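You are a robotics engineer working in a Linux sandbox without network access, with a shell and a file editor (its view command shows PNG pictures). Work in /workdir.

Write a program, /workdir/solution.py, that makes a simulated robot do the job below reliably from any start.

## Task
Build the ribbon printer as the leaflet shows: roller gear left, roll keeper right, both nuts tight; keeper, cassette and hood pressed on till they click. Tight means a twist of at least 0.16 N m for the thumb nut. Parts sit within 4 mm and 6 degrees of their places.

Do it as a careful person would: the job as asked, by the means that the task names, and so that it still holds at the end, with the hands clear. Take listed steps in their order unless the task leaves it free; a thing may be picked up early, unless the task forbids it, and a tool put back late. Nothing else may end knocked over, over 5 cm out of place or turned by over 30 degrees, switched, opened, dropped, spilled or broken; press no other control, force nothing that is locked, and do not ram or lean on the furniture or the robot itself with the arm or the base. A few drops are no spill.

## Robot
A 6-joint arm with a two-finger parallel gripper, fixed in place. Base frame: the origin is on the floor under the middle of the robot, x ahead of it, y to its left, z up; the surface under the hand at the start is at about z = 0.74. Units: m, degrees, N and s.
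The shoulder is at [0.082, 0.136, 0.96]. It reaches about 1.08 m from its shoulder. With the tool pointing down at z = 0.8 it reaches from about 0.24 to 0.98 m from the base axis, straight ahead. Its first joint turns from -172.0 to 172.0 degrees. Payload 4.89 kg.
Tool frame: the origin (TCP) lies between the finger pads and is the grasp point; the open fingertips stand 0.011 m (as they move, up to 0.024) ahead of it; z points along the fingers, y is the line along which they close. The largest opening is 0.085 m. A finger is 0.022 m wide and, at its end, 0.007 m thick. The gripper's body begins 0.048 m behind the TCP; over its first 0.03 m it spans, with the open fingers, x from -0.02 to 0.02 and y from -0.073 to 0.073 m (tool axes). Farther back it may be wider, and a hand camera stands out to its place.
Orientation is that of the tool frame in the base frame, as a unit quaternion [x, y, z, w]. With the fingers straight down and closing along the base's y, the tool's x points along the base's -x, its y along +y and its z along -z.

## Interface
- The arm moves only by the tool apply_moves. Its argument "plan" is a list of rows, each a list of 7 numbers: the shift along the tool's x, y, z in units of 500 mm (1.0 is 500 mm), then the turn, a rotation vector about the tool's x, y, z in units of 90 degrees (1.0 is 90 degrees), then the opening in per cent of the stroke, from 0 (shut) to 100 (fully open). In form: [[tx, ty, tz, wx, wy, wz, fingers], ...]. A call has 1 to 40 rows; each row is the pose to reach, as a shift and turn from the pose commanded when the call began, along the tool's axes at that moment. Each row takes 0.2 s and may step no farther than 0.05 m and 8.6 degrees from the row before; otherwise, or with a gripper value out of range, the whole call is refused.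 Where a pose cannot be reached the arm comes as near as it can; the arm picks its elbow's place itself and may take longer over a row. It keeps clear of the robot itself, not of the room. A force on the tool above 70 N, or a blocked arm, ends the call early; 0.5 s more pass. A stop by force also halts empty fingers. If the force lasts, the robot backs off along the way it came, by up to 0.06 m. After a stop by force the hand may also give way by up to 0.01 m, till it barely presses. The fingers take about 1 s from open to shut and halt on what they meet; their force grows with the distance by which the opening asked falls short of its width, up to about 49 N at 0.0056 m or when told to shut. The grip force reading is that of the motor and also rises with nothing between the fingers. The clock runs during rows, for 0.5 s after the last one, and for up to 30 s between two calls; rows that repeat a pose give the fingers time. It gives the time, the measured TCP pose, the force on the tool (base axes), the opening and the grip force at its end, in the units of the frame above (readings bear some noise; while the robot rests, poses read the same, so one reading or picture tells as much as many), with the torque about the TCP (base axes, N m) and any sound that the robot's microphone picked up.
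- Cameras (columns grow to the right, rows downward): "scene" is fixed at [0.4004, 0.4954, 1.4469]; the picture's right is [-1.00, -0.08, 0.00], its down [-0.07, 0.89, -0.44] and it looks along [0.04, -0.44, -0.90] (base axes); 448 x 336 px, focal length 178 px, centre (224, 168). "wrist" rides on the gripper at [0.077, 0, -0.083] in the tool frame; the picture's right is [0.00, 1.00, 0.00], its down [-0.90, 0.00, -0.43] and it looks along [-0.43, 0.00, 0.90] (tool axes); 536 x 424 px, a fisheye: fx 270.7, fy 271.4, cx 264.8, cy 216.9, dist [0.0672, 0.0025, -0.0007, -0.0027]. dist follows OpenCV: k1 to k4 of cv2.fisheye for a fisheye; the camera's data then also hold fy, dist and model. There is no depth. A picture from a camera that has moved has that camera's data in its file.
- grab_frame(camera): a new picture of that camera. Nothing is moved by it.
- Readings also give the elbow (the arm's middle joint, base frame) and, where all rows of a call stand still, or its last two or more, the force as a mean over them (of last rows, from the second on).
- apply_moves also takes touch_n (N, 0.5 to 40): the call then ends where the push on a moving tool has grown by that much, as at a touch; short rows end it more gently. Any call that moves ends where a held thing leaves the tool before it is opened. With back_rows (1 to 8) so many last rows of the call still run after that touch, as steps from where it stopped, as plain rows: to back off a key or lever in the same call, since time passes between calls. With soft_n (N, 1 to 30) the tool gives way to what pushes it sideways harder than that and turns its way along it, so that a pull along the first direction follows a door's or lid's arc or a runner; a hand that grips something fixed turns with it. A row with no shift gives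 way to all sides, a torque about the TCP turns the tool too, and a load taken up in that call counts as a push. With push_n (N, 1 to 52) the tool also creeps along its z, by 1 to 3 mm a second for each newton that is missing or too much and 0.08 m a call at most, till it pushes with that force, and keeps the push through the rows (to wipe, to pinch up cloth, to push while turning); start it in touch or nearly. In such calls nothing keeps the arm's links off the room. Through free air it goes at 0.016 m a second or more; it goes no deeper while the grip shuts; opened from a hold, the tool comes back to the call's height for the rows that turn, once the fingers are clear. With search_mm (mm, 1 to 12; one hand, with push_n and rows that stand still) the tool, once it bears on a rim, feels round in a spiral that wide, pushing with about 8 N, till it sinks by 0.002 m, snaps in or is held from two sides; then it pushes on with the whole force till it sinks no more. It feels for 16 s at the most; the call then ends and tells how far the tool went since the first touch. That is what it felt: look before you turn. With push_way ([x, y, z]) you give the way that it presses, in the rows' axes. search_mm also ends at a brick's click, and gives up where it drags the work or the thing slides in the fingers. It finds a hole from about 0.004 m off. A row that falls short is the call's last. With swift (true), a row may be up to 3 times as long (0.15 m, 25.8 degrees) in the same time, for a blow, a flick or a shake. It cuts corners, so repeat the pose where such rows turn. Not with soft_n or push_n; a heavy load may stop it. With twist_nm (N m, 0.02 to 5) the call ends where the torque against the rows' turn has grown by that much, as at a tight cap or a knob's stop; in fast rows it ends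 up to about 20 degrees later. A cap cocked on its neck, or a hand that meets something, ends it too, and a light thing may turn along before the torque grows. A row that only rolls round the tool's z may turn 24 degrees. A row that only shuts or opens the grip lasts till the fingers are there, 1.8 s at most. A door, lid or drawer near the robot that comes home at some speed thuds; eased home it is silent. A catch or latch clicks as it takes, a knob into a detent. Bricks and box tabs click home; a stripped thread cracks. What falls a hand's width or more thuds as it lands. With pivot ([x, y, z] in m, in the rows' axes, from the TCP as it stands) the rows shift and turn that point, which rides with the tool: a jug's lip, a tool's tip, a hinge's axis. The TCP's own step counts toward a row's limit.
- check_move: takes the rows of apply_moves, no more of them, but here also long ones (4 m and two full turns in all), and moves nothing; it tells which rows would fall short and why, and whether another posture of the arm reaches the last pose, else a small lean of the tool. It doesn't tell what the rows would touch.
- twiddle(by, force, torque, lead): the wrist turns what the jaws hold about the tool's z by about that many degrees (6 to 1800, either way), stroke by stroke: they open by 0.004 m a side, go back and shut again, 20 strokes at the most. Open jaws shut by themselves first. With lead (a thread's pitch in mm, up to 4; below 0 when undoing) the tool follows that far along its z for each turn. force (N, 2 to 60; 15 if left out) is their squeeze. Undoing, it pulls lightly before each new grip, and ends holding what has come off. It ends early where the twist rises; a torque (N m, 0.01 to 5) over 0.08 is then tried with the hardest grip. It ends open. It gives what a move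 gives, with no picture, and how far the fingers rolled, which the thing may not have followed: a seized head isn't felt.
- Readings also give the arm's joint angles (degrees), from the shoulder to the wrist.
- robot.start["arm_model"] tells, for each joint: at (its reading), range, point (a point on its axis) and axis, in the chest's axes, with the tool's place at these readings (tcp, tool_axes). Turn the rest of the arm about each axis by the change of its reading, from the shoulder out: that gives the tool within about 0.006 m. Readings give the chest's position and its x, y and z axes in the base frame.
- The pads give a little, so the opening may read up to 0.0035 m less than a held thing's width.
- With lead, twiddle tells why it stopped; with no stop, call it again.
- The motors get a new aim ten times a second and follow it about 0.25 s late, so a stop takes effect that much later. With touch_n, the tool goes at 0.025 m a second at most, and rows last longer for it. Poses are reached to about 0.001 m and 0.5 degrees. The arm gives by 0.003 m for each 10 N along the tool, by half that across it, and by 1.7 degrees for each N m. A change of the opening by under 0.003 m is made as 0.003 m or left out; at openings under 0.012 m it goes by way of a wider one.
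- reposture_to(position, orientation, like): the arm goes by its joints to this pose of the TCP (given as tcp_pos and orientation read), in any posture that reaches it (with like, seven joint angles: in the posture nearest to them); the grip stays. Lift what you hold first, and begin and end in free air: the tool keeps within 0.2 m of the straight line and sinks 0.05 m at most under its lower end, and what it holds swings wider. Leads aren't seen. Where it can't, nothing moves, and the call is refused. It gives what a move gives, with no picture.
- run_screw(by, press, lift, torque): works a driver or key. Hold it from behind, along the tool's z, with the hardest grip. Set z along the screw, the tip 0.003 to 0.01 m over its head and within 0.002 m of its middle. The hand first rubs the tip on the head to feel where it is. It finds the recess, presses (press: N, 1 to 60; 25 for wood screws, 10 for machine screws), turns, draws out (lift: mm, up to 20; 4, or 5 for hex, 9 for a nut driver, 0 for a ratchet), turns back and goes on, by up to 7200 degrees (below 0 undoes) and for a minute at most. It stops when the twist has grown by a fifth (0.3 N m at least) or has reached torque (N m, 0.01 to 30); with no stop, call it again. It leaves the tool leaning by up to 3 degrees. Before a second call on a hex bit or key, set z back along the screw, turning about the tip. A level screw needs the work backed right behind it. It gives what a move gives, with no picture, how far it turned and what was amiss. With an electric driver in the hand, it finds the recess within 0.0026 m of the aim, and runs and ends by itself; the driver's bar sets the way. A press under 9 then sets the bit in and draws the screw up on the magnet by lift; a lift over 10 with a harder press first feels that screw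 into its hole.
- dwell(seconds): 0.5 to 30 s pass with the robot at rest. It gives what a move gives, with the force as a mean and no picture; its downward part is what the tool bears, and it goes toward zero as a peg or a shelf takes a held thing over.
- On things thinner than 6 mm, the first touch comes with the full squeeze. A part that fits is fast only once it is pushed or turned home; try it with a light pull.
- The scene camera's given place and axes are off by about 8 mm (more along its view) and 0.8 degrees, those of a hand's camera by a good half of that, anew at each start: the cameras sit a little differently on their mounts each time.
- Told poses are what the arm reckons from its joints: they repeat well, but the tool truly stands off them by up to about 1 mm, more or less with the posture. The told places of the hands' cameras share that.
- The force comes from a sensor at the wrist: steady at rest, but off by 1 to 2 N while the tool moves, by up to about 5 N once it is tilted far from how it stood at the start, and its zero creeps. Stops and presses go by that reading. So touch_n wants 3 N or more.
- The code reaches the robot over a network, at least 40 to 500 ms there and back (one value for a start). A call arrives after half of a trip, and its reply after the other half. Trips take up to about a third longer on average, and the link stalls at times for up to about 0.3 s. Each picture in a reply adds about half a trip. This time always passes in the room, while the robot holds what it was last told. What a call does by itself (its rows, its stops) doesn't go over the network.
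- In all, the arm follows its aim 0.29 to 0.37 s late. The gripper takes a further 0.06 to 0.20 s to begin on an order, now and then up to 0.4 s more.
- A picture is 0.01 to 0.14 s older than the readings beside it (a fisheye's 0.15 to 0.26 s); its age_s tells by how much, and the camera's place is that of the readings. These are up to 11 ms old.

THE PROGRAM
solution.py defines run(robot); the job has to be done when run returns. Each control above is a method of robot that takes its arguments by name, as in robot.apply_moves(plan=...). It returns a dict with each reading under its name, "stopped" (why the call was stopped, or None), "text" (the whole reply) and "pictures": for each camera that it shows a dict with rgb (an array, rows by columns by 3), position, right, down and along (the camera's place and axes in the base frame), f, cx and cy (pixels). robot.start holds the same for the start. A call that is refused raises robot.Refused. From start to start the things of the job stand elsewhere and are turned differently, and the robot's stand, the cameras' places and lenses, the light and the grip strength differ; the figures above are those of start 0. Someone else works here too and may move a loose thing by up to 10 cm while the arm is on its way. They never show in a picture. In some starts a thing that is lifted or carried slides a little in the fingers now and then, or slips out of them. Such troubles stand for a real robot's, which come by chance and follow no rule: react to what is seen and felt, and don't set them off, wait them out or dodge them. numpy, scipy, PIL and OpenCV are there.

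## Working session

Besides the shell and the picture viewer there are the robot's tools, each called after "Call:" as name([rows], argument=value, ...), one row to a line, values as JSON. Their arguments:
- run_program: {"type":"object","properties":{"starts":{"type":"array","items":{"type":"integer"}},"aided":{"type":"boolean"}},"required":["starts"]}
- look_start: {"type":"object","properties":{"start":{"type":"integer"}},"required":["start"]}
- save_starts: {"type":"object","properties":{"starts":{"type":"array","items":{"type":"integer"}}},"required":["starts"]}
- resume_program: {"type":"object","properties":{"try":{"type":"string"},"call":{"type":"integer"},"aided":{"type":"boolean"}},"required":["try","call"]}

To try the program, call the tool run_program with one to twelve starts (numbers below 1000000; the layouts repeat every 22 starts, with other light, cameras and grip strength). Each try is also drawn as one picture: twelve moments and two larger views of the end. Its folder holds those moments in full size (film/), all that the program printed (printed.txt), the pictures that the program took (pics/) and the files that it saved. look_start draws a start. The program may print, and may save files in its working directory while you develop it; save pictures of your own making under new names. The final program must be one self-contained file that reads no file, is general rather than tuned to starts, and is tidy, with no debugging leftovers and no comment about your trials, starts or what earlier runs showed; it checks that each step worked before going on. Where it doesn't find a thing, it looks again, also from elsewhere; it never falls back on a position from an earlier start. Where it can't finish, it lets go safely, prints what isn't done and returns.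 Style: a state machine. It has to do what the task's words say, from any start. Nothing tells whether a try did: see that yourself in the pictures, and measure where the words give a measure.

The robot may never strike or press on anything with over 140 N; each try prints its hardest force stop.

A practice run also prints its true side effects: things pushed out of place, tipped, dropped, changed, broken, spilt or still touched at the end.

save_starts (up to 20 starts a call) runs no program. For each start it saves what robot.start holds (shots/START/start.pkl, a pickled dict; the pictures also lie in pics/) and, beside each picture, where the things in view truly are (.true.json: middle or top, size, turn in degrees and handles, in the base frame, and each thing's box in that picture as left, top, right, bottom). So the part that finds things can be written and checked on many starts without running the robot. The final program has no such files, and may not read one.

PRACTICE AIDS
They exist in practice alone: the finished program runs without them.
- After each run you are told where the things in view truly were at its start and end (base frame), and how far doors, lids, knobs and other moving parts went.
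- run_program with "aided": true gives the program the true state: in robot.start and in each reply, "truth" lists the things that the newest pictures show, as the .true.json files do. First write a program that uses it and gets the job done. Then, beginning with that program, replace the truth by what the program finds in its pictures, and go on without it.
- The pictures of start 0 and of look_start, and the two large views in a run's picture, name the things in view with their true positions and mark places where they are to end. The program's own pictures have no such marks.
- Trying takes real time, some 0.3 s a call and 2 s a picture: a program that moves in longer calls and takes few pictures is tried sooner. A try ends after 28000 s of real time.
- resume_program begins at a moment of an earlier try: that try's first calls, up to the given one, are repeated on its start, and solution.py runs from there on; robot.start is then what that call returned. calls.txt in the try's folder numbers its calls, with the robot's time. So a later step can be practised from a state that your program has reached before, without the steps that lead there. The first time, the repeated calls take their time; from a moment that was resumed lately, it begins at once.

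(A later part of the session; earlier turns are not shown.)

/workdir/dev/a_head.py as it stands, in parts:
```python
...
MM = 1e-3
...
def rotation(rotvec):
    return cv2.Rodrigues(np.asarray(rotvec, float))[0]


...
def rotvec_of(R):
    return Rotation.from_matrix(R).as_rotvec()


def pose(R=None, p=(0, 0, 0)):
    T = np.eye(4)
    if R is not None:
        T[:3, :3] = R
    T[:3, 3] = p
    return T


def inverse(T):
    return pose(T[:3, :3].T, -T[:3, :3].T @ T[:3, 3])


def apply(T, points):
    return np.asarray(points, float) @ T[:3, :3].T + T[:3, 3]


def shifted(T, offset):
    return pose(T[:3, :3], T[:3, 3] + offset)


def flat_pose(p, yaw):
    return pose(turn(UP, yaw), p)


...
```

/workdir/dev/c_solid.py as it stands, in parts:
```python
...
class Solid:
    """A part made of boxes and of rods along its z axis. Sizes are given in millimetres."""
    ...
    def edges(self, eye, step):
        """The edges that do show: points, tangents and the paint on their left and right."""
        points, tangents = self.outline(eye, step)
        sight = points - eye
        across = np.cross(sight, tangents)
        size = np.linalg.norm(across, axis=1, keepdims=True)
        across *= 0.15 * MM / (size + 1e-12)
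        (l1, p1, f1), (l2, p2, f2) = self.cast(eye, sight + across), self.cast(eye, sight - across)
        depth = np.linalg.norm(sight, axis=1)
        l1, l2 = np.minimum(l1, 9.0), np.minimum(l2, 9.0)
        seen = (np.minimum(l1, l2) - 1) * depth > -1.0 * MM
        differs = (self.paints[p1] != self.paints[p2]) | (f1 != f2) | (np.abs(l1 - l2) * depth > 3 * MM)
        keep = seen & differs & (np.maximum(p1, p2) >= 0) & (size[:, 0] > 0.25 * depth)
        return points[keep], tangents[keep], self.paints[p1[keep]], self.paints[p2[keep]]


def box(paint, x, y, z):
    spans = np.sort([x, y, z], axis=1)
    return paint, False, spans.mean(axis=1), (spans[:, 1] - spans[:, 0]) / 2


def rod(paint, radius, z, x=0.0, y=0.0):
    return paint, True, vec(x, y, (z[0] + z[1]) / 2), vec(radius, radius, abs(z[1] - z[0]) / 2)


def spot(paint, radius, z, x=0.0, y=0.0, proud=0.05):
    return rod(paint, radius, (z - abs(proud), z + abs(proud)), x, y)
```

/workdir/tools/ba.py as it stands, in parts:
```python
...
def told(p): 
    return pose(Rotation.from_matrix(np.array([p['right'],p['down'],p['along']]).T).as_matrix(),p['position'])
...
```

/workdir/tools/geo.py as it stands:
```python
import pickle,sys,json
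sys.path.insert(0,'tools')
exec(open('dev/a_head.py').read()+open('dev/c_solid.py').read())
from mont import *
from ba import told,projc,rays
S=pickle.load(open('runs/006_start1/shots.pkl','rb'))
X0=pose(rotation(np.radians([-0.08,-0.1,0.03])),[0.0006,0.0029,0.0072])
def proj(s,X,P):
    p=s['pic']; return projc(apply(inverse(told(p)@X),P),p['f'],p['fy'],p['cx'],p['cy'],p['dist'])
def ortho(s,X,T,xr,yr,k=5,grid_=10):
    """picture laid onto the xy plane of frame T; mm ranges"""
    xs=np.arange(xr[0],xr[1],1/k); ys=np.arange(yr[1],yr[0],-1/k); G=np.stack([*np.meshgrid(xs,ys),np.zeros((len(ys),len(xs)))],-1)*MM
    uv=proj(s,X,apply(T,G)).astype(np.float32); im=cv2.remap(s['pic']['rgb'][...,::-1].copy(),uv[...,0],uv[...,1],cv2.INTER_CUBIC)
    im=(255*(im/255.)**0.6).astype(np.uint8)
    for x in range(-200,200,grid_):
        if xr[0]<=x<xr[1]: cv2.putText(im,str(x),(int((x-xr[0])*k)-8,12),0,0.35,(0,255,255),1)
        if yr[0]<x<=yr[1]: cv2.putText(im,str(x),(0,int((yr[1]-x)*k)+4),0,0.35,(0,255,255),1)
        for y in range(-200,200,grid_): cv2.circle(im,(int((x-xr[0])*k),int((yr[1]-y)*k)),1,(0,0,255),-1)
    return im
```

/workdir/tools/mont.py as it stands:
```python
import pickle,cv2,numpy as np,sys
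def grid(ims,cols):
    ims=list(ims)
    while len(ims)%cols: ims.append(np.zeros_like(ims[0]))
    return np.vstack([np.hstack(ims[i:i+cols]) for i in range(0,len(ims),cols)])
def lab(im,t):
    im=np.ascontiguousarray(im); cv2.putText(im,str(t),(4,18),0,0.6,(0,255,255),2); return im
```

View /workdir/out/a.png

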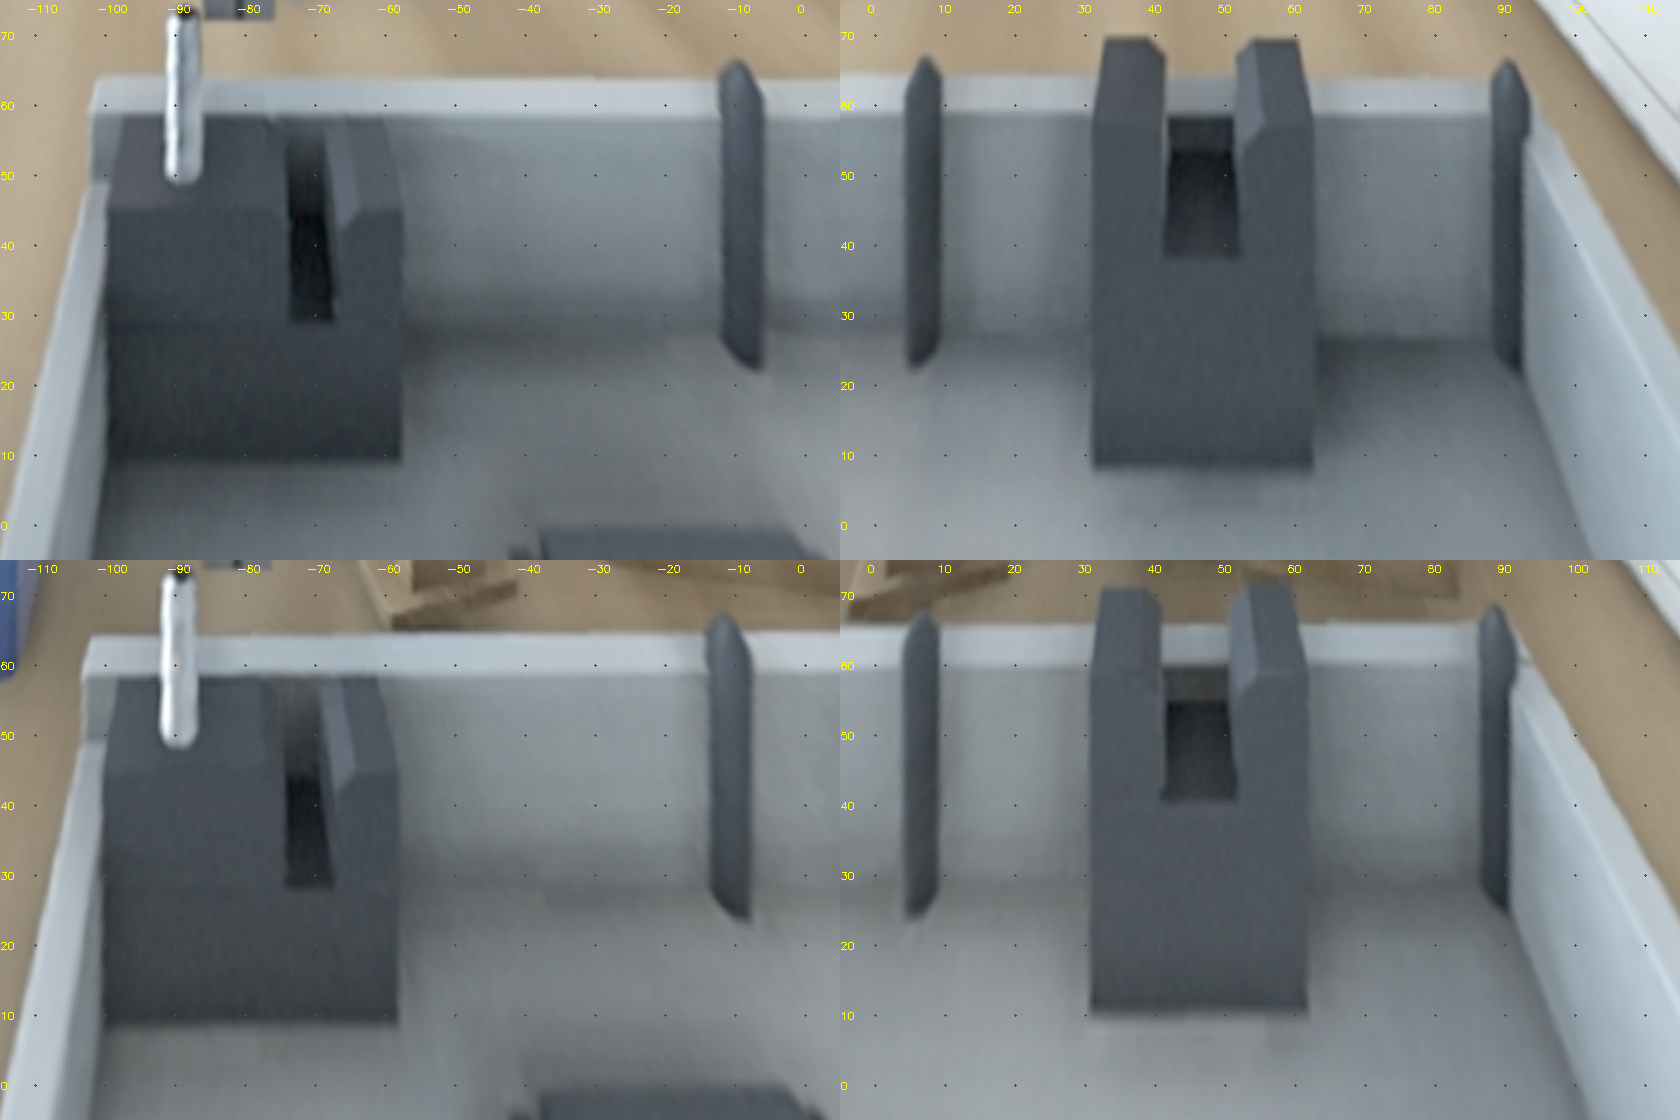

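View /workdir/out/b.png

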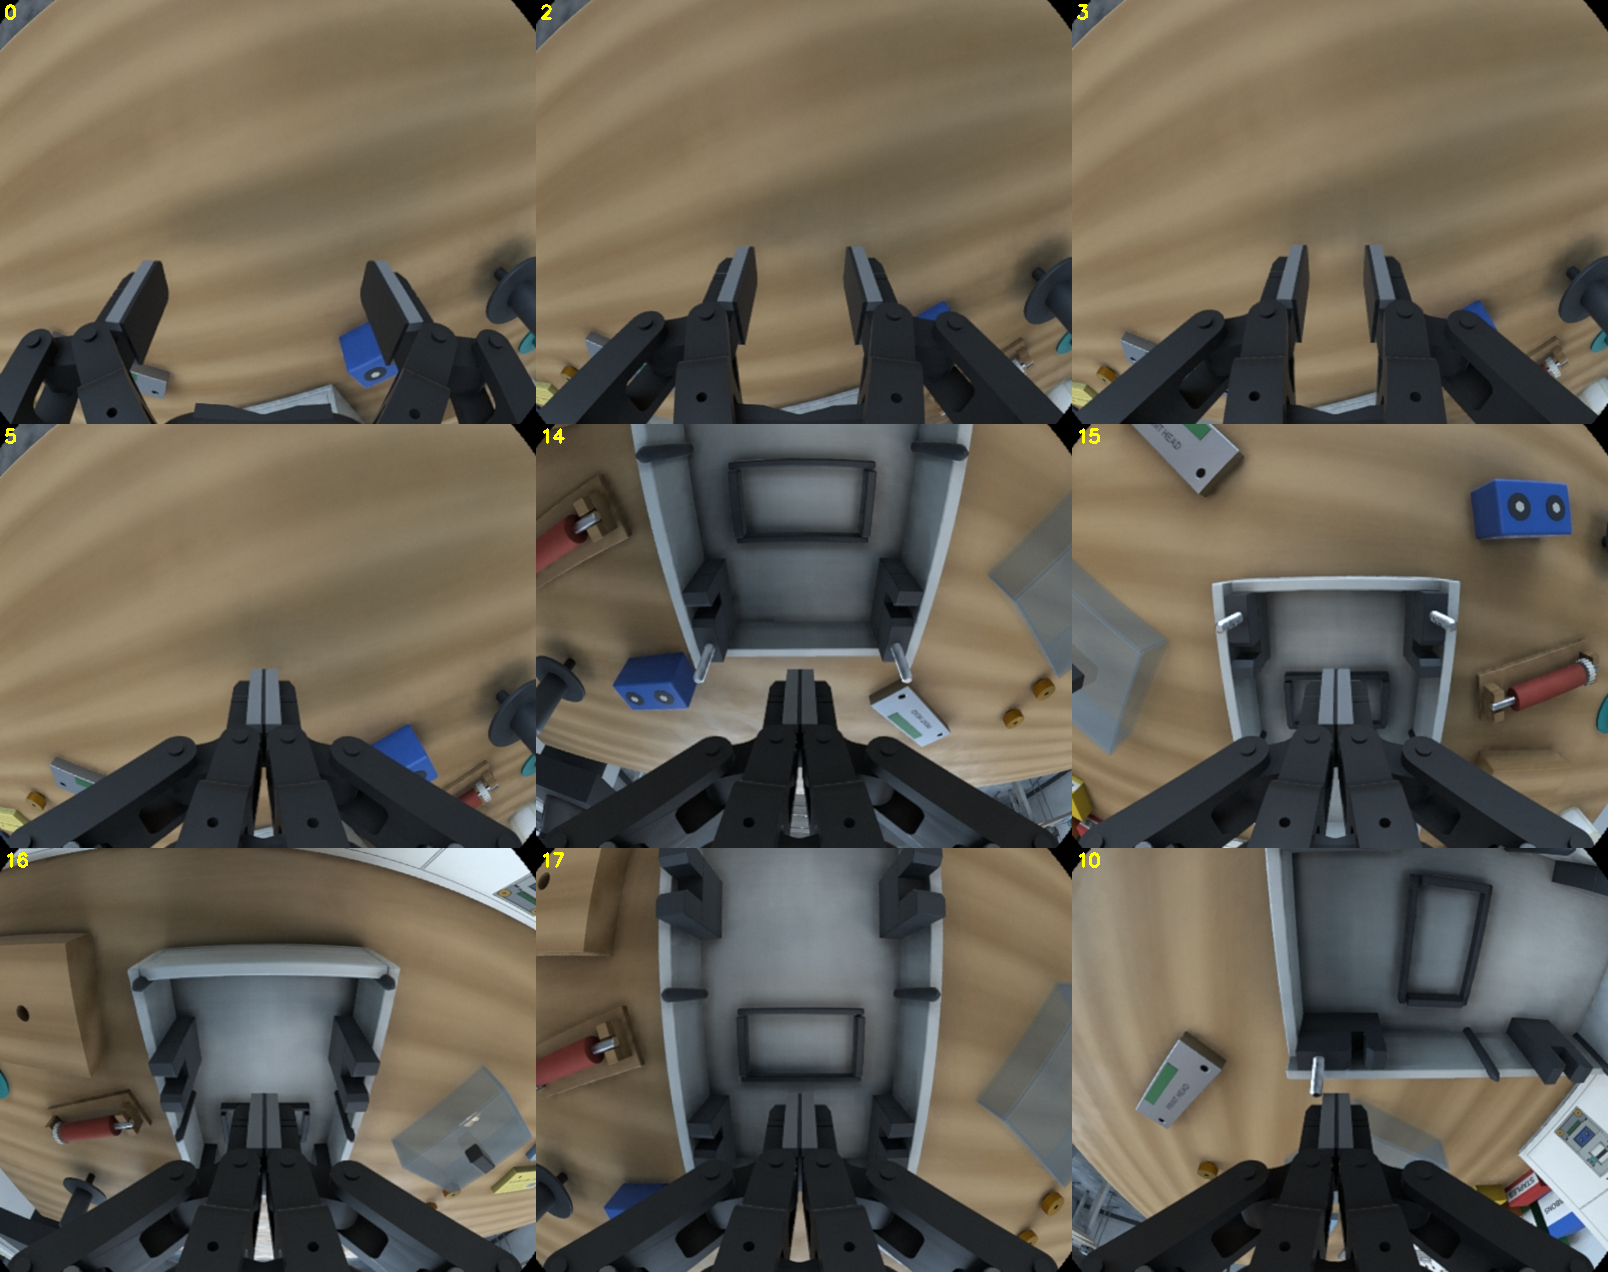

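```bash
cd /workdir; cat > tools/dims.py <<'E'
exec(open('tools/geo.py').read())
def body(d):
    P=[box('shell',(-d['W'],d['W']),(-d['L'],d['L']),(0,d['floor'])),
       box('shell',(-d['W'],d['W']),(d['Li'],d['L']),(0,d['wall'])),box('shell',(-d['W'],d['W']),(-d['Li'],-d['L']),(0,d['front']))]
    for s in (-1,1):
        fx=(s*d['fx0'],s*d['fx1']); rx=(s*d['rx0'],s*d['rx1'])
        P+=[box('shell',(s*d['Wi'],s*d['W']),(-d['L'],d['L']),(0,d['wall'])),
            box('dark',(s*d['fx0'],s*d['sx1']),(d['fy0'],d['fy1']),(0,d['ftop'])),box('dark',fx,(d['fy1'],d['fy2']),(0,d['fslot'])),box('dark',fx,(d['fy2'],d['fy3']),(0,d['ftop2'])),
            box('dark',rx,(d['ry0'],d['ry1']),(0,d['rtop'])),box('dark',rx,(d['ry1'],d['ry2']),(0,d['rslot'])),box('dark',rx,(d['ry2'],d['ry3']),(0,d['rtop'])),
            rod('steel',d['sr'],(40,d['stop']),s*d['sx'],d['sy']),rod('dark',d['pr'],(0,d['ptop']),s*d['px'],d['py0']),rod('dark',d['pr'],(0,d['ptop']),s*d['px'],d['py1']),
            box('dark',(s*d['cxi'],s*d['cxo']),(d['cy']-d['cyo'],d['cy']+d['cyo']),(0,d['ctop'])),box('dark',(-d['cxo'],d['cxo']),(d['cy']+s*d['cyi'],d['cy']+s*d['cyo']),(0,d['ctop']))]
    return Solid(*P)
DB=dict(W=60,L=105,Wi=56,Li=101,floor=6,wall=45,front=38,fx0=42,fx1=53,sx1=53,fy0=-100,fy1=-74.5,fy2=-67.5,fy3=-58,ftop=45,ftop2=45,fslot=28.5,rx0=42,rx1=53,ry0=31,ry1=41,ry2=52,ry3=62,rtop=58,rslot=39,sr=3,stop=67,sx=48,sy=-90,pr=2.5,ptop=49,px=53.5,py0=-3,py1=98,cxi=28.5,cxo=32.5,cy=-25,cyi=16.5,cyo=20.5,ctop=15)
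g=S[5]['pic']['rgb'].astype(float); FM=((g[...,0]-g[...,2])<8); FM[:235]=0
l,_=ndimage.label(ndimage.binary_opening(FM,iterations=1)); FM=cv2.dilate((l==l[300,265-12]).astype(np.uint8)|(l==l[300,265+12]),np.ones((11,11),np.uint8))>0; FM[340:]=1
def owner(sol,P):
    d=np.abs(P[:,None]-sol.middle); gap=d-sol.half
    sc=np.abs(np.sort(gap,2)[:,:,1:]).sum(2)
    rg=np.abs(np.hypot(d[...,0],d[...,1])-sol.half[:,0])+np.maximum(gap[...,2],0)
    k=np.where(sol.round,rg,sc).argmin(1); return k,(P-sol.middle[k])/sol.half[k]
def match(s,X,T,sol,R,step=1.5*MM,mask=None):
    eye=apply(inverse(T),(told(s['pic'])@X)[:3,3]); P,t,a,b=sol.edges(eye,step)
    uv=proj(s,X,apply(T,P)); tt=proj(s,X,apply(T,P+t*1e-4))-uv; tt/=np.linalg.norm(tt,axis=1,keepdims=True); n=np.column_stack([-tt[:,1],tt[:,0]])
    ok=(uv[:,0]>8)&(uv[:,0]<527)&(uv[:,1]>8)&(uv[:,1]<415); ok[ok]=~(FM if mask is None else mask)[uv[ok,1].astype(int),uv[ok,0].astype(int)]
    P,uv,n,tt=P[ok],uv[ok],n[ok],tt[ok]
    if not len(P): return P,uv,n,np.zeros(0)
    o=np.arange(-R-1,R+1.01,0.25); im=cv2.GaussianBlur(s['pic']['rgb'].astype(np.float32),(0,0),0.6); pr=0
    for k in (-1,0,1):
        G=(uv[:,None]+n[:,None]*o[:,None]+k*tt[:,None]).astype(np.float32); pr=pr+cv2.remap(im,G[...,0],G[...,1],cv2.INTER_CUBIC)/3
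    dv=pr[:,4:]-pr[:,:-4]; L=dv.mean(2,keepdims=True); st=np.sqrt(L[...,0]**2+2*((dv-L)**2).sum(2)); o=o[2:-2]
    pk=(st[:,1:-1]>st[:,:-2])&(st[:,1:-1]>=st[:,2:]); w=st[:,1:-1]*pk*np.exp(-0.5*(o[1:-1]/(R*0.6))**2); j=w.argmax(1)+1; i=np.arange(len(j))
    y0,y1,y2=st[i,j-1],st[i,j],st[i,j+1]; off=o[j]+0.25*np.clip(0.5*(y0-y2)/(y0-2*y1+y2-1e-9),-.5,.5)
    wt=np.clip((y1-3)/10,0,1)*(w.max(1)>0)
    return P,uv+n*off[:,None],n,wt
def fitdims(ids,model,d,Tf,p0,X,free,fitX=False,Rs=(6,4,3,2,2),perview=0,prior=2.0,intr=False,step=1.5*MM):
    d=dict(d); p=np.array(p0,float); keys=list(free); dx=np.zeros(6); pv=np.zeros((len(ids),3)); d0=dict(d); di=np.zeros(3)
    def unpack(x):
        dd=dict(d); dd.update(zip(keys,x[:len(keys)])); x=x[len(keys):]; pp=x[:len(p)]; x=x[len(p):]; XX=X; v=pv*0; ii=di*0
        if fitX: XX=X@pose(rotation(np.radians(x[:3])),x[3:6]*MM); x=x[6:]
        if perview: v=x[:pv.size].reshape(-1,3); x=x[pv.size:]
        if intr: ii=x
        return dd,pp,XX,v,ii
    def SS(i,ii):
        q=dict(S[i]['pic']); q['f']+=ii[0]; q['fy']+=ii[0]; q['cx']+=ii[1]; q['cy']+=ii[2]; return dict(pic=q)
    x=np.r_[[d[k] for k in keys],p,dx if fitX else [],pv.ravel() if perview else [],di if intr else []]
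    for R in Rs:
        dd,pp,XX,v,ii=unpack(x); sol=model(dd); Ms=[]
        for m,i in enumerate(ids):
            P,tg,n,w=match(SS(i,ii),XX,shifted(Tf(pp),v[m]*MM),sol,R,step); Ms.append((*owner(sol,P),tg,n,w))
        def res(x):
            dd,pp,XX,v,ii=unpack(x); sol=model(dd); T=Tf(pp); out=[]
            for m,(i,(k,loc,tg,n,w)) in enumerate(zip(ids,Ms)):
                r=((proj(SS(i,ii),XX,apply(shifted(T,v[m]*MM),sol.middle[k]+loc*sol.half[k]))-tg)*n).sum(1); c=R/5
                out.append(np.sqrt(w)*np.sign(r)*c*np.sqrt(np.log1p((r/c)**2)))
            return np.concatenate(out+[np.array([(dd[k]-d0[k])/prior*0.3 for k in keys]),v.ravel()/max(perview,1e-3)*2])
        o=optimize.least_squares(res,x,diff_step=None,max_nfev=12,method='lm' if 0 else 'trf'); x=o.x
    dd,pp,XX,v,ii=unpack(x)
    print({k:round(float(dd[k]),2) for k in keys},np.round(pp,2),'rms',np.sqrt(np.mean(o.fun**2)).round(3))
    if fitX: print('X',np.degrees(rotvec_of(XX[:3,:3])).round(3),(XX[:3,3]*1000).round(2),ii.round(2))
    if perview: print(v.round(2).T)
    return dd,pp,XX,v
def overlay(i,X,T,sol,c=(265,217),h=(130,110),k=3):
    s=S[i]; eye=apply(inverse(T),(told(s['pic'])@X)[:3,3]); P,t,a,b=sol.edges(eye,1.5*MM); uv=proj(s,X,apply(T,P))
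    im=cv2.resize(s['pic']['rgb'][c[1]-h[1]:c[1]+h[1],c[0]-h[0]:c[0]+h[0],::-1],None,fx=k,fy=k,interpolation=cv2.INTER_CUBIC); im=(255*(im/255.)**0.7).astype(np.uint8)
    for u in (uv-[c[0]-h[0],c[1]-h[1]]+0.5)*k-0.5: cv2.circle(im,(int(u[0]*16),int(u[1]*16)),12,(0,0,255),-1,cv2.LINE_AA,4)
    return lab(im,i)
flat=lambda p: flat_pose([p[0]*MM,p[1]*MM,0.74+(p[3]*MM if len(p)>3 else 0)],p[2])
E
time python3 - <<'E'
exec(open('tools/dims.py').read())
ids=list(range(6,18))
d,p,X,v=fitdims(ids,body,DB,flat,[487,654,9,0],X0,[],True,Rs=(6,4))
d,p,X,v=fitdims(ids,body,DB,flat,p,X,[k for k in DB if k not in('W','L')],True,Rs=(6,6,4,3,2))
d,p,X,v=fitdims(ids,body,d,flat,p,X,list(DB),True,Rs=(3,2,2),perview=0.5)
pickle.dump((d,p,X),open('out/body.pkl','wb'))
cv2.imwrite('out/a.png',grid([overlay(i,X,shifted(flat(p),v[i-6]*MM),body(d),c=(265,170),h=(160,130),k=2.5) for i in (7,10,12,14)],2))
E
```

```text
{} [486.79 653.42   9.36  -0.77] rms 0.842
X [-0.168 -0.109 -0.022] [0.67 2.5  7.04] [0. 0. 0.]
{'Wi': 54.2, 'Li': 99.24, 'floor': 5.98, 'wall': 42.79, 'front': 31.78, 'fx0': 42.08, 'fx1': 54.07, 'sx1': 54.07, 'fy0': -98.68, 'fy1': -72.36, 'fy2': -65.23, 'fy3': -56.02, 'ftop': 43.07, 'ftop2': 42.99, 'fslot': 26.37, 'rx0': 42.12, 'rx1': 53.91, 'ry0': 32.38, 'ry1': 42.56, 'ry2': 54.0, 'ry3': 64.11, 'rtop': 55.9, 'rslot': 37.09, 'sr': 1.92, 'stop': 66.57, 'sx': 47.04, 'sy': -87.15, 'pr': 2.68, 'ptop': 48.29, 'px': 53.53, 'py0': -2.58, 'py1': 98.71, 'cxi': 28.05, 'cxo': 33.59, 'cy': -25.84, 'cyi': 15.52, 'cyo': 20.59, 'ctop': 8.99} [486.99 652.25   9.37   1.87] rms 0.298
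X [-0.125 -0.093 -0.01 ] [0.62 2.78 7.  ] [0. 0. 0.]
{'W': 59.83, 'L': 105.02, 'Wi': 54.1, 'Li': 99.22, 'floor': 5.98, 'wall': 42.79, 'front': 31.53, 'fx0': 42.05, 'fx1': 54.02, 'sx1': 54.01, 'fy0': -98.64, 'fy1': -72.34, 'fy2': -65.24, 'fy3': -55.95, 'ftop': 42.96, 'ftop2': 42.89, 'fslot': 26.19, 'rx0': 42.06, 'rx1': 53.87, 'ry0': 32.44, 'ry1': 42.56, 'ry2': 54.05, 'ry3': 64.14, 'rtop': 55.78, 'rslot': 36.99, 'sr': 1.96, 'stop': 66.53, 'sx': 46.96, 'sy': -86.92, 'pr': 2.67, 'ptop': 48.29, 'px': 53.47, 'py0': -2.54, 'py1': 98.69, 'cxi': 28.19, 'cxo': 33.15, 'cy': -25.78, 'cyi': 15.93, 'cyo': 20.32, 'ctop': 7.99} [486.99 652.2    9.36   2.23] rms 0.269
X [-0.052 -0.109 -0.016] [0.67 3.1  6.93] [0. 0. 0.]
[[ 0.04 -0.11  0.07 -0.02 -0.08 -0.23  0.07 -0.02  0.03  0.11  0.14 -0.  ]
 [ 0.06  0.07 -0.1  -0.13  0.09  0.01  0.05 -0.06  0.15 -0.03  0.08 -0.2 ]
 [-0.08 -0.01 -0.14  0.03  0.03 -0.22  0.04 -0.02  0.09  0.02  0.21  0.04]]
real	0m41.155s
user	1m0.409s
sys	0m0.556s
```

View /workdir/out/a.png

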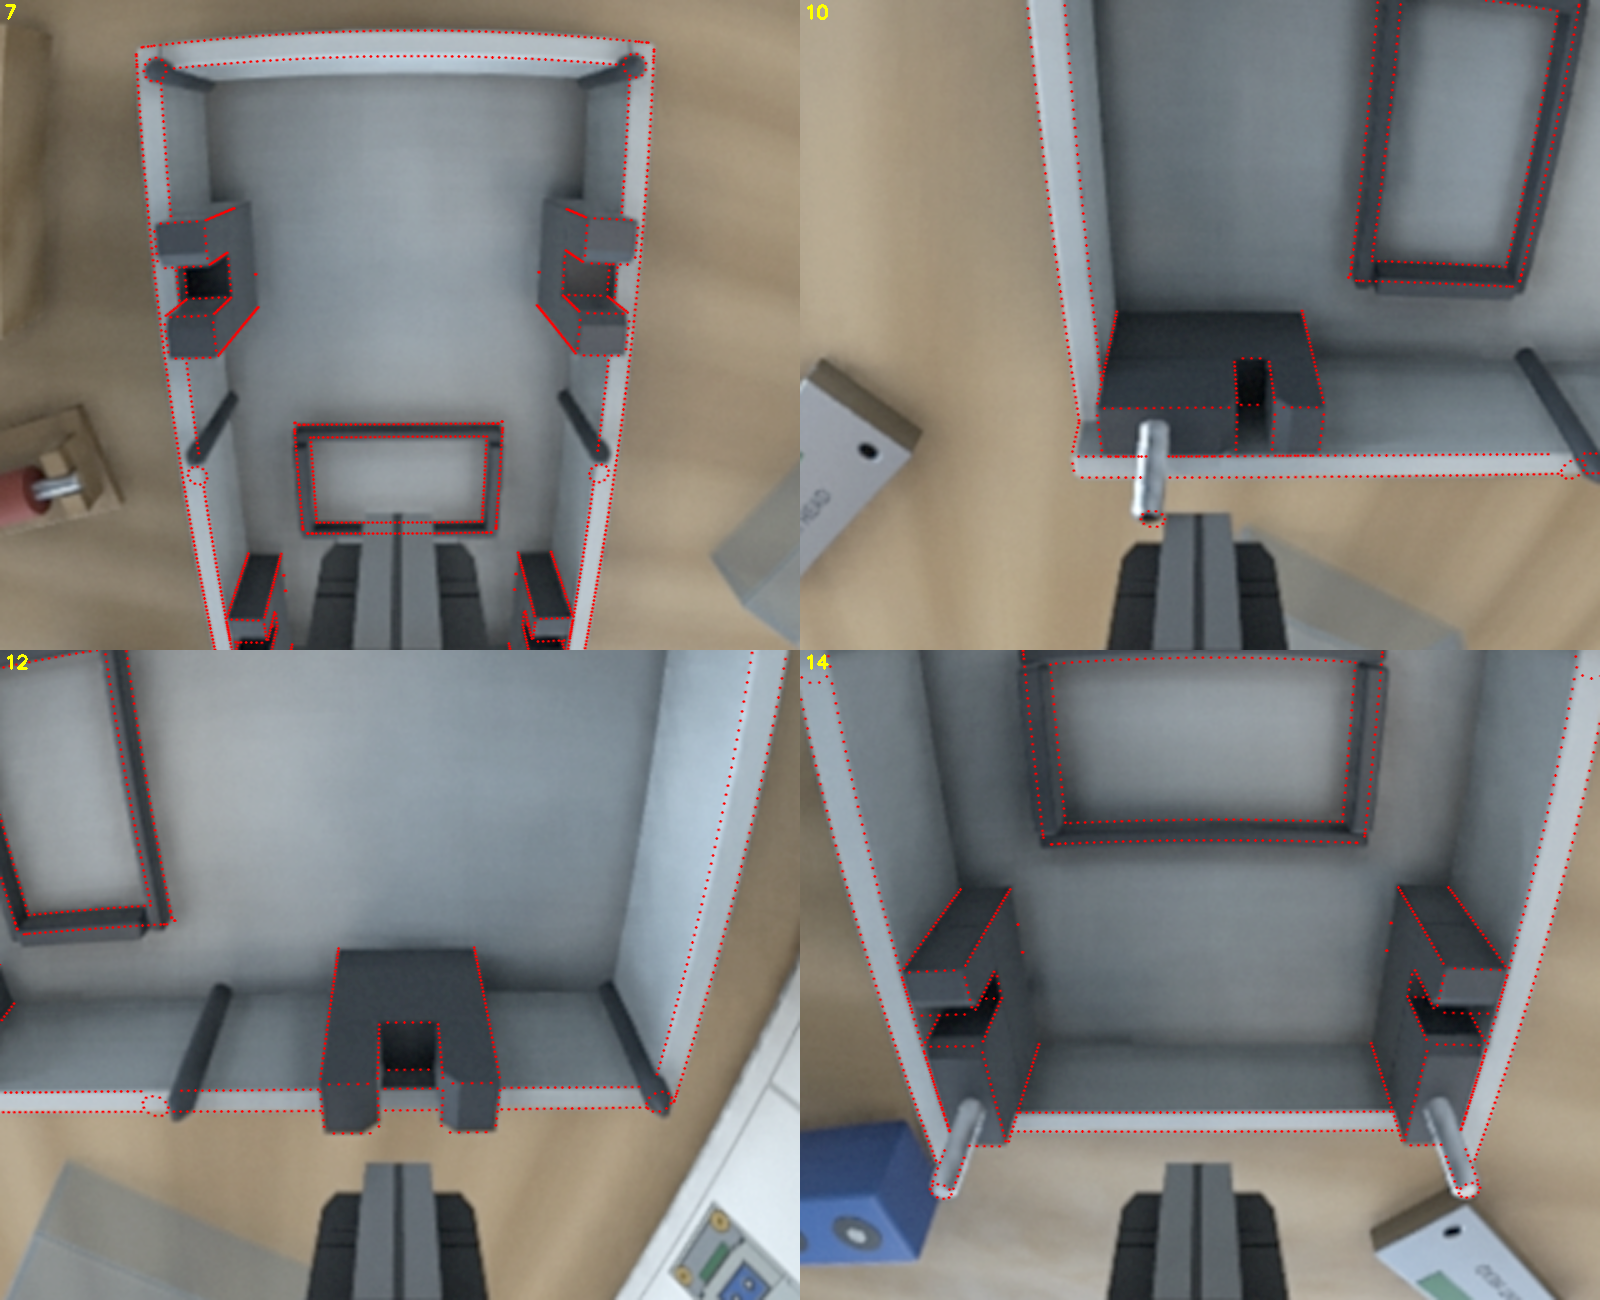

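```bash
cd /workdir; python3 - <<'E'
s=open('dev/c_solid.py').read()
s=s.replace("        seen = (np.minimum(l1, l2) - 1) * depth > -1.0 * MM\n","        seen = ((np.maximum(l1, l2) - 1) * depth > -2 * MM) & ((np.minimum(l1, l2) - 1) * depth > -8 * MM)\n")
open('dev/c_solid.py','w').write(s)
s=open('tools/dims.py').read()
import re
a=s.index("for s in (-1,1):"); b=s.index("DB=dict")
s=s[:a]+s[a:b].replace("(0,d[","(d['floor'],d[").replace("(-d['L'],d['L']),(d['floor'],d['wall'])","(-d['L'],d['L']),(0,d['wall'])").replace("(40,d['stop'])","(d['ftop'],d['stop'])")+s[b:]
open('tools/dims.py','w').write(s)
E
time python3 - <<'E'
exec(open('tools/dims.py').read())
ids=list(range(6,18))
d,p,X=pickle.load(open('out/body.pkl','rb'))
for k in ('floor','wall','front','ftop','ftop2','fslot','rtop','rslot','stop','ptop'): d[k]+=2
d.update(py0=2.5,ptop=49,ctop=14,sr=2.6,cxi=28.7,cyi=16.7)
p=[p[0],p[1],p[2]]
d,p,X,v=fitdims(ids,body,d,flat,p,X,list(DB),True,Rs=(5,3,2,2),perview=0.5)
pickle.dump((d,p,X),open('out/body.pkl','wb'))
fitdims(ids,body,d,flat,p,X,[],True,Rs=(2,2),perview=0.5,intr=True)
sol=body(d); T=flat(p)
cv2.imwrite('out/a.png',grid([overlay(i,X,shifted(flat(p),v[i-6]*MM),body(d),c=c,h=(90,70),k=4.5) for i,c in ((17,(265,200)),(10,(370,100)),(12,(270,190)),(15,(370,200)))],2))
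E
```

```text
{'W': 60.01, 'L': 105.16, 'Wi': 54.26, 'Li': 99.4, 'floor': 6.77, 'wall': 43.27, 'front': 32.32, 'fx0': 42.12, 'fx1': 54.1, 'sx1': 54.08, 'fy0': -98.86, 'fy1': -72.58, 'fy2': -65.27, 'fy3': -56.16, 'ftop': 43.66, 'ftop2': 43.48, 'fslot': 26.7, 'rx0': 42.15, 'rx1': 53.97, 'ry0': 32.41, 'ry1': 42.58, 'ry2': 53.99, 'ry3': 64.2, 'rtop': 56.36, 'rslot': 37.5, 'sr': 2.64, 'stop': 65.39, 'sx': 46.93, 'sy': -88.06, 'pr': 2.81, 'ptop': 48.28, 'px': 53.65, 'py0': 2.67, 'py1': 98.92, 'cxi': 28.66, 'cxo': 33.11, 'cy': -25.83, 'cyi': 16.85, 'cyo': 19.78, 'ctop': 13.37} [486.97 652.3    9.38] rms 0.268
X [-0.056 -0.096 -0.027] [0.64 2.28 8.05] [0. 0. 0.]
[[ 0.07 -0.09  0.01  0.01  0.08 -0.42  0.28 -0.15  0.01  0.08  0.21 -0.1 ]
 [ 0.17  0.11 -0.03 -0.4   0.15  0.02 -0.07 -0.18  0.14 -0.12 -0.24  0.42]
 [-0.1  -0.06 -0.15 -0.13  0.1  -0.12  0.14  0.1   0.16  0.06  0.25  0.13]]
{} [486.97 652.3    9.38] rms 0.268
X [-0.053 -0.223 -0.03 ] [0.52 2.28 8.05] [ 0.   -0.8  -0.01]
[[ 0.08 -0.06  0.01 -0.    0.1  -0.41  0.27 -0.16 -0.01  0.1   0.21 -0.11]
 [ 0.14  0.12 -0.01 -0.4   0.15  0.04 -0.07 -0.17  0.14 -0.11 -0.24  0.42]
 [-0.09 -0.06 -0.16 -0.13  0.09 -0.13  0.15  0.09  0.16  0.06  0.25  0.13]]
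real	0m36.196s
user	0m50.325s
sys	0m0.420s
```

View /workdir/out/a.png

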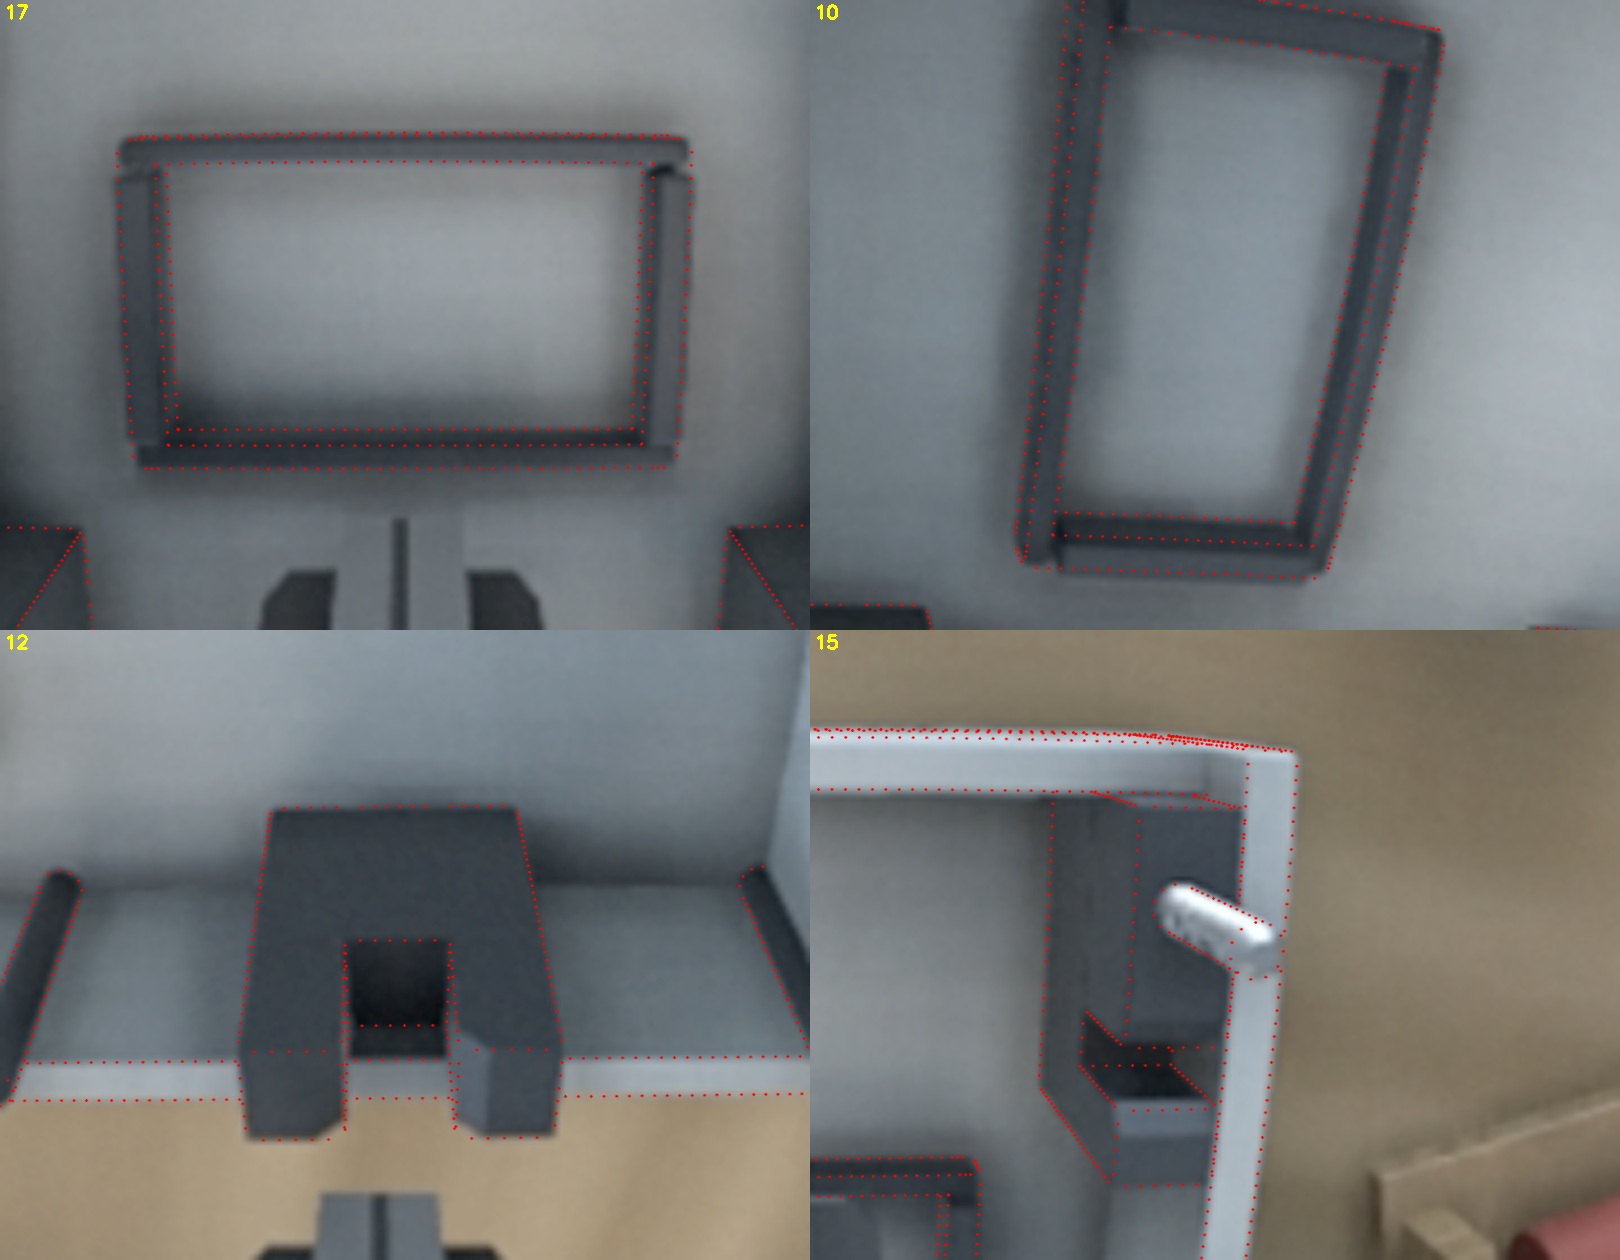

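```bash
cd /workdir; sed -i "s/(-d\['L'\],d\['L'\]),(0,d\['floor'\])/(-d['L'],d['L']),(2,d['floor'])/; s/(0,d\['wall'\])/(2,d['wall'])/g; s/(0,d\['front'\])/(2,d['front'])/" tools/dims.py
cat >> tools/dims.py <<'E'
ZX=np.array([[0,0,1],[1,0,0],[0,1,0.]])
def roller(d): return Solid(rod('red',d['r'],(d['r0'],d['r1'])),rod('white',d['gr'],(d['g0'],d['g1'])),rod('steel',d['sr'],(-52,52)))
def head(d): return Solid(box('steel',(-d['x'],d['x']),(-d['y'],d['y']),(d['z0'],d['z1'])),box('green',(-d['gx'],d['gx']),(d['g0'],d['g1']),(d['z1']-.05,d['z1']+.05)),*[spot('hole',d['hr'],d['z1'],s*d['hx'],d['hy']) for s in(-1,1)])
def cass(d): return Solid(box('blue',(-d['x'],d['x']),(-d['y'],d['y']),(0,d['z'])),*[spot('dark',d['hr'],d['z'],s*d['hx']) for s in(-1,1)],*[spot('white',d['wr'],d['z'],s*d['hx'],proud=.1) for s in(-1,1)])
def hood(d): return Solid(box('glass',(-d['x'],d['x']),(-d['y'],d['y']),(0,d['z'])),box('dark',(-d['hx'],d['hx']),(d['hy0'],d['hy1']),(d['z'],d['hz'])))
def nut(d): return Solid(rod('brass',d['r'],(d['z0'],d['z'])),rod('brass',d['cr'],(0,d['z0'])),spot('hole',d['hr'],d['z']))
def keeper(d): return Solid(rod('teal',d['r'],(0,d['z0'])),rod('teal',d['cr'],(d['z0'],d['z'])),spot('hole',d['hr'],d['z']))
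def roll(d): return Solid(rod('white',d['r'],(0,d['z'])),spot('hole',d['hr'],d['z']))
def spindle(d): return Solid(rod('dark',d['sr'],(0,d['z0'])),rod('dark',d['fr'],(d['z0'],d['z1'])),rod('dark',d['cr'],(d['z1'],d['z2'])),rod('dark',d['pr'],(d['z2'],d['z3'])))
def block(d): return Solid(box('wood',(-d['x'],d['x']),(-d['x'],d['x']),(0,d['z'])),spot('hole',d['hr'],d['z']))
E
time python3 - <<'E'
exec(open('tools/dims.py').read())
ids=list(range(6,18))
d,p,X=pickle.load(open('out/body.pkl','rb'))
for k in ('floor','wall','front','ftop','ftop2','fslot','rtop','rslot','stop','ptop','ctop'): d[k]+=1.6
X=pose(rotation(np.radians([-0.052,-0.109,-0.016])),np.array([0.67,3.1,6.93])*MM)
d,p,X,v=fitdims(ids,body,d,flat,p,X,list(DB),True,Rs=(3,2),perview=0.5)
pickle.dump((d,p,X),open('out/body.pkl','wb'))
out=[]
def go(name,ids,model,d,Tf,p,show,h=(110,80),k=2.4):
    print(name); 
    d,p,_,v=fitdims(ids,model,d,Tf,p,X,[],Rs=(8,5),step=1*MM)
    d,p,_,v=fitdims(ids,model,d,Tf,p,X,list(d),Rs=(5,3,2,2),step=1*MM,perview=0.2)
    for i in show: out.append(overlay(i,X,Tf(p),model(d),c=(265,200),h=h,k=k))
fl2=lambda p: flat([p[0],p[1],0])
go('roller',range(18,22),roller,dict(r=8.5,r0=-32,r1=34,gr=9.5,g0=-42,g1=-35,sr=3),lambda p: flat(p)@pose(ZX),[337,595,23,19],[19,21])
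go('head',range(22,26),head,dict(x=56,y=18,z0=1,z1=11,gx=30,g0=6,g1=16,hr=3.5,hx=47,hy=-8),flat,[627,461,142],[22,25])
go('cass',range(26,30),cass,dict(x=28,y=16,z=32,hr=8.5,hx=14,wr=3),flat,[397,486,17],[27])
go('hood',[30],hood,dict(x=60,y=54.5,z=35,hx=22,hy0=-7,hy1=7,hz=49),flat,[694,630,153],[30])
go('nut',range(31,35),nut,dict(r=11.5,z0=3,z=15,cr=7,hr=3),fl2,[764,516],[34])
go('keeper',range(35,38),keeper,dict(r=29,z0=3,z=14,cr=11,hr=5.3),fl2,[203,617],[37])
go('roll',range(38,40),roll,dict(r=27,z=49,hr=13),fl2,[174,784],[39])
go('spindle',range(40,44),spindle,dict(sr=5,z0=24,z1=27,fr=29,cr=12,z2=74,pr=5,z3=104),fl2,[295,474],[41,43])
go('block',range(44,47),block,dict(x=45,z=28,hr=5.7),flat,[320,710,0],[45])
cv2.imwrite('out/a.png',grid(out,3))
E
```

```text
{'W': 59.92, 'L': 104.98, 'Wi': 54.17, 'Li': 99.22, 'floor': 8.12, 'wall': 44.54, 'front': 33.65, 'fx0': 42.04, 'fx1': 53.99, 'sx1': 53.98, 'fy0': -98.7, 'fy1': -72.47, 'fy2': -65.19, 'fy3': -56.07, 'ftop': 44.93, 'ftop2': 44.78, 'fslot': 28.03, 'rx0': 42.08, 'rx1': 53.87, 'ry0': 32.33, 'ry1': 42.48, 'ry2': 53.85, 'ry3': 64.06, 'rtop': 57.62, 'rslot': 38.79, 'sr': 2.64, 'stop': 66.59, 'sx': 46.83, 'sy': -87.91, 'pr': 2.81, 'ptop': 49.56, 'px': 53.55, 'py0': 2.65, 'py1': 98.73, 'cxi': 28.61, 'cxo': 33.07, 'cy': -25.8, 'cyi': 16.83, 'cyo': 19.73, 'ctop': 14.73} [486.96 652.31   9.38] rms 0.269
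X [-0.066 -0.095 -0.03 ] [0.64 2.88 7.19] [0. 0. 0.]
[[ 0.01 -0.08  0.07  0.   -0.02 -0.28  0.15 -0.05 -0.    0.06  0.18 -0.04]
 [ 0.15  0.04 -0.01 -0.32 -0.   -0.1  -0.01 -0.07  0.22  0.05 -0.01  0.06]
 [-0.05 -0.04 -0.1  -0.1   0.05 -0.18  0.1   0.04  0.1  -0.    0.22  0.03]]
roller
{} [337.39 593.71  23.45  19.06] rms 0.886
{'r': 8.9, 'r0': -33.11, 'r1': 33.79, 'gr': 9.84, 'g0': -43.41, 'g1': -32.87, 'sr': 2.44} [337.58 594.05  23.42  18.82] rms 0.292
[[-0.03  0.01 -0.03  0.06]
 [ 0.03 -0.06 -0.01  0.04]
 [ 0.    0.08  0.   -0.08]]
head
{} [627.63 459.48 141.52] rms 0.461
{'x': 55.89, 'y': 17.84, 'z0': 0.13, 'z1': 10.91, 'gx': 30.14, 'g0': 6.03, 'g1': 16.09, 'hr': 3.09, 'hx': 47.03, 'hy': -7.82} [627.67 459.54 141.58] rms 0.258
[[-0.01  0.07 -0.12  0.07]
 [-0.1   0.07 -0.05  0.08]
 [ 0.02  0.06 -0.01 -0.08]]
cass
{} [396.89 485.16  17.28] rms 0.851
{'x': 27.45, 'y': 15.69, 'z': 31.95, 'hr': 7.98, 'hx': 14.0, 'wr': 2.84} [396.91 485.11  17.33] rms 0.372
[[ 0.03  0.08 -0.09 -0.03]
 [ 0.07 -0.18  0.02  0.09]
 [ 0.04  0.09  0.02  0.04]]
hood
{} [693.74 628.66 153.02] rms 0.916
{'x': 59.23, 'y': 53.61, 'z': 34.91, 'hx': 23.63, 'hy0': -6.84, 'hy1': 6.74, 'hz': 48.67} [694.36 628.26 152.99] rms 0.176
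[[-0.]
 [-0.]
 [-0.]]
nut
{} [764.04 514.69] rms 0.553
{'r': 11.52, 'z0': 3.89, 'z': 14.83, 'cr': 6.78, 'hr': 2.82} [764.01 514.7 ] rms 0.261
[[ 0.01 -0.06  0.06 -0.  ]
 [ 0.04 -0.01 -0.05  0.02]
 [ 0.02 -0.02  0.   -0.01]]
keeper
{} [203.08 616.16] rms 0.372
{'r': 28.92, 'z0': 2.86, 'z': 13.91, 'cr': 10.97, 'hr': 5.24} [203.07 616.16] rms 0.186
[[ 0.1  -0.04 -0.06]
 [ 0.06  0.03 -0.09]
 [ 0.03  0.04  0.04]]
roll
{} [174.39 782.88] rms 0.61
{'r': 26.96, 'z': 49.21, 'hr': 12.69} [174.5  782.89] rms 0.257
[[ 0.09 -0.09]
 [-0.01  0.01]
 [-0.02  0.03]]
spindle
{} [294.63 473.33] rms 0.563
{'sr': 4.62, 'z0': 23.91, 'z1': 26.22, 'fr': 28.9, 'cr': 12.07, 'z2': 73.0, 'pr': 5.05, 'z3': 107.09} [294.7  473.37] rms 0.258
[[-0.17  0.02  0.09  0.05]
 [ 0.03 -0.12 -0.06  0.15]
 [-0.04 -0.04 -0.02  0.14]]
block
{} [3.2015e+02 7.0901e+02 5.0000e-02] rms 0.319
{'x': 44.84, 'z': 27.91, 'hr': 5.72} [3.2018e+02 7.0904e+02 2.0000e-02] rms 0.132
[[ 0.08 -0.08 -0.  ]
 [ 0.11 -0.06 -0.06]
 [ 0.   -0.07  0.06]]
real	0m25.177s
user	0m36.621s
sys	0m0.435s
```

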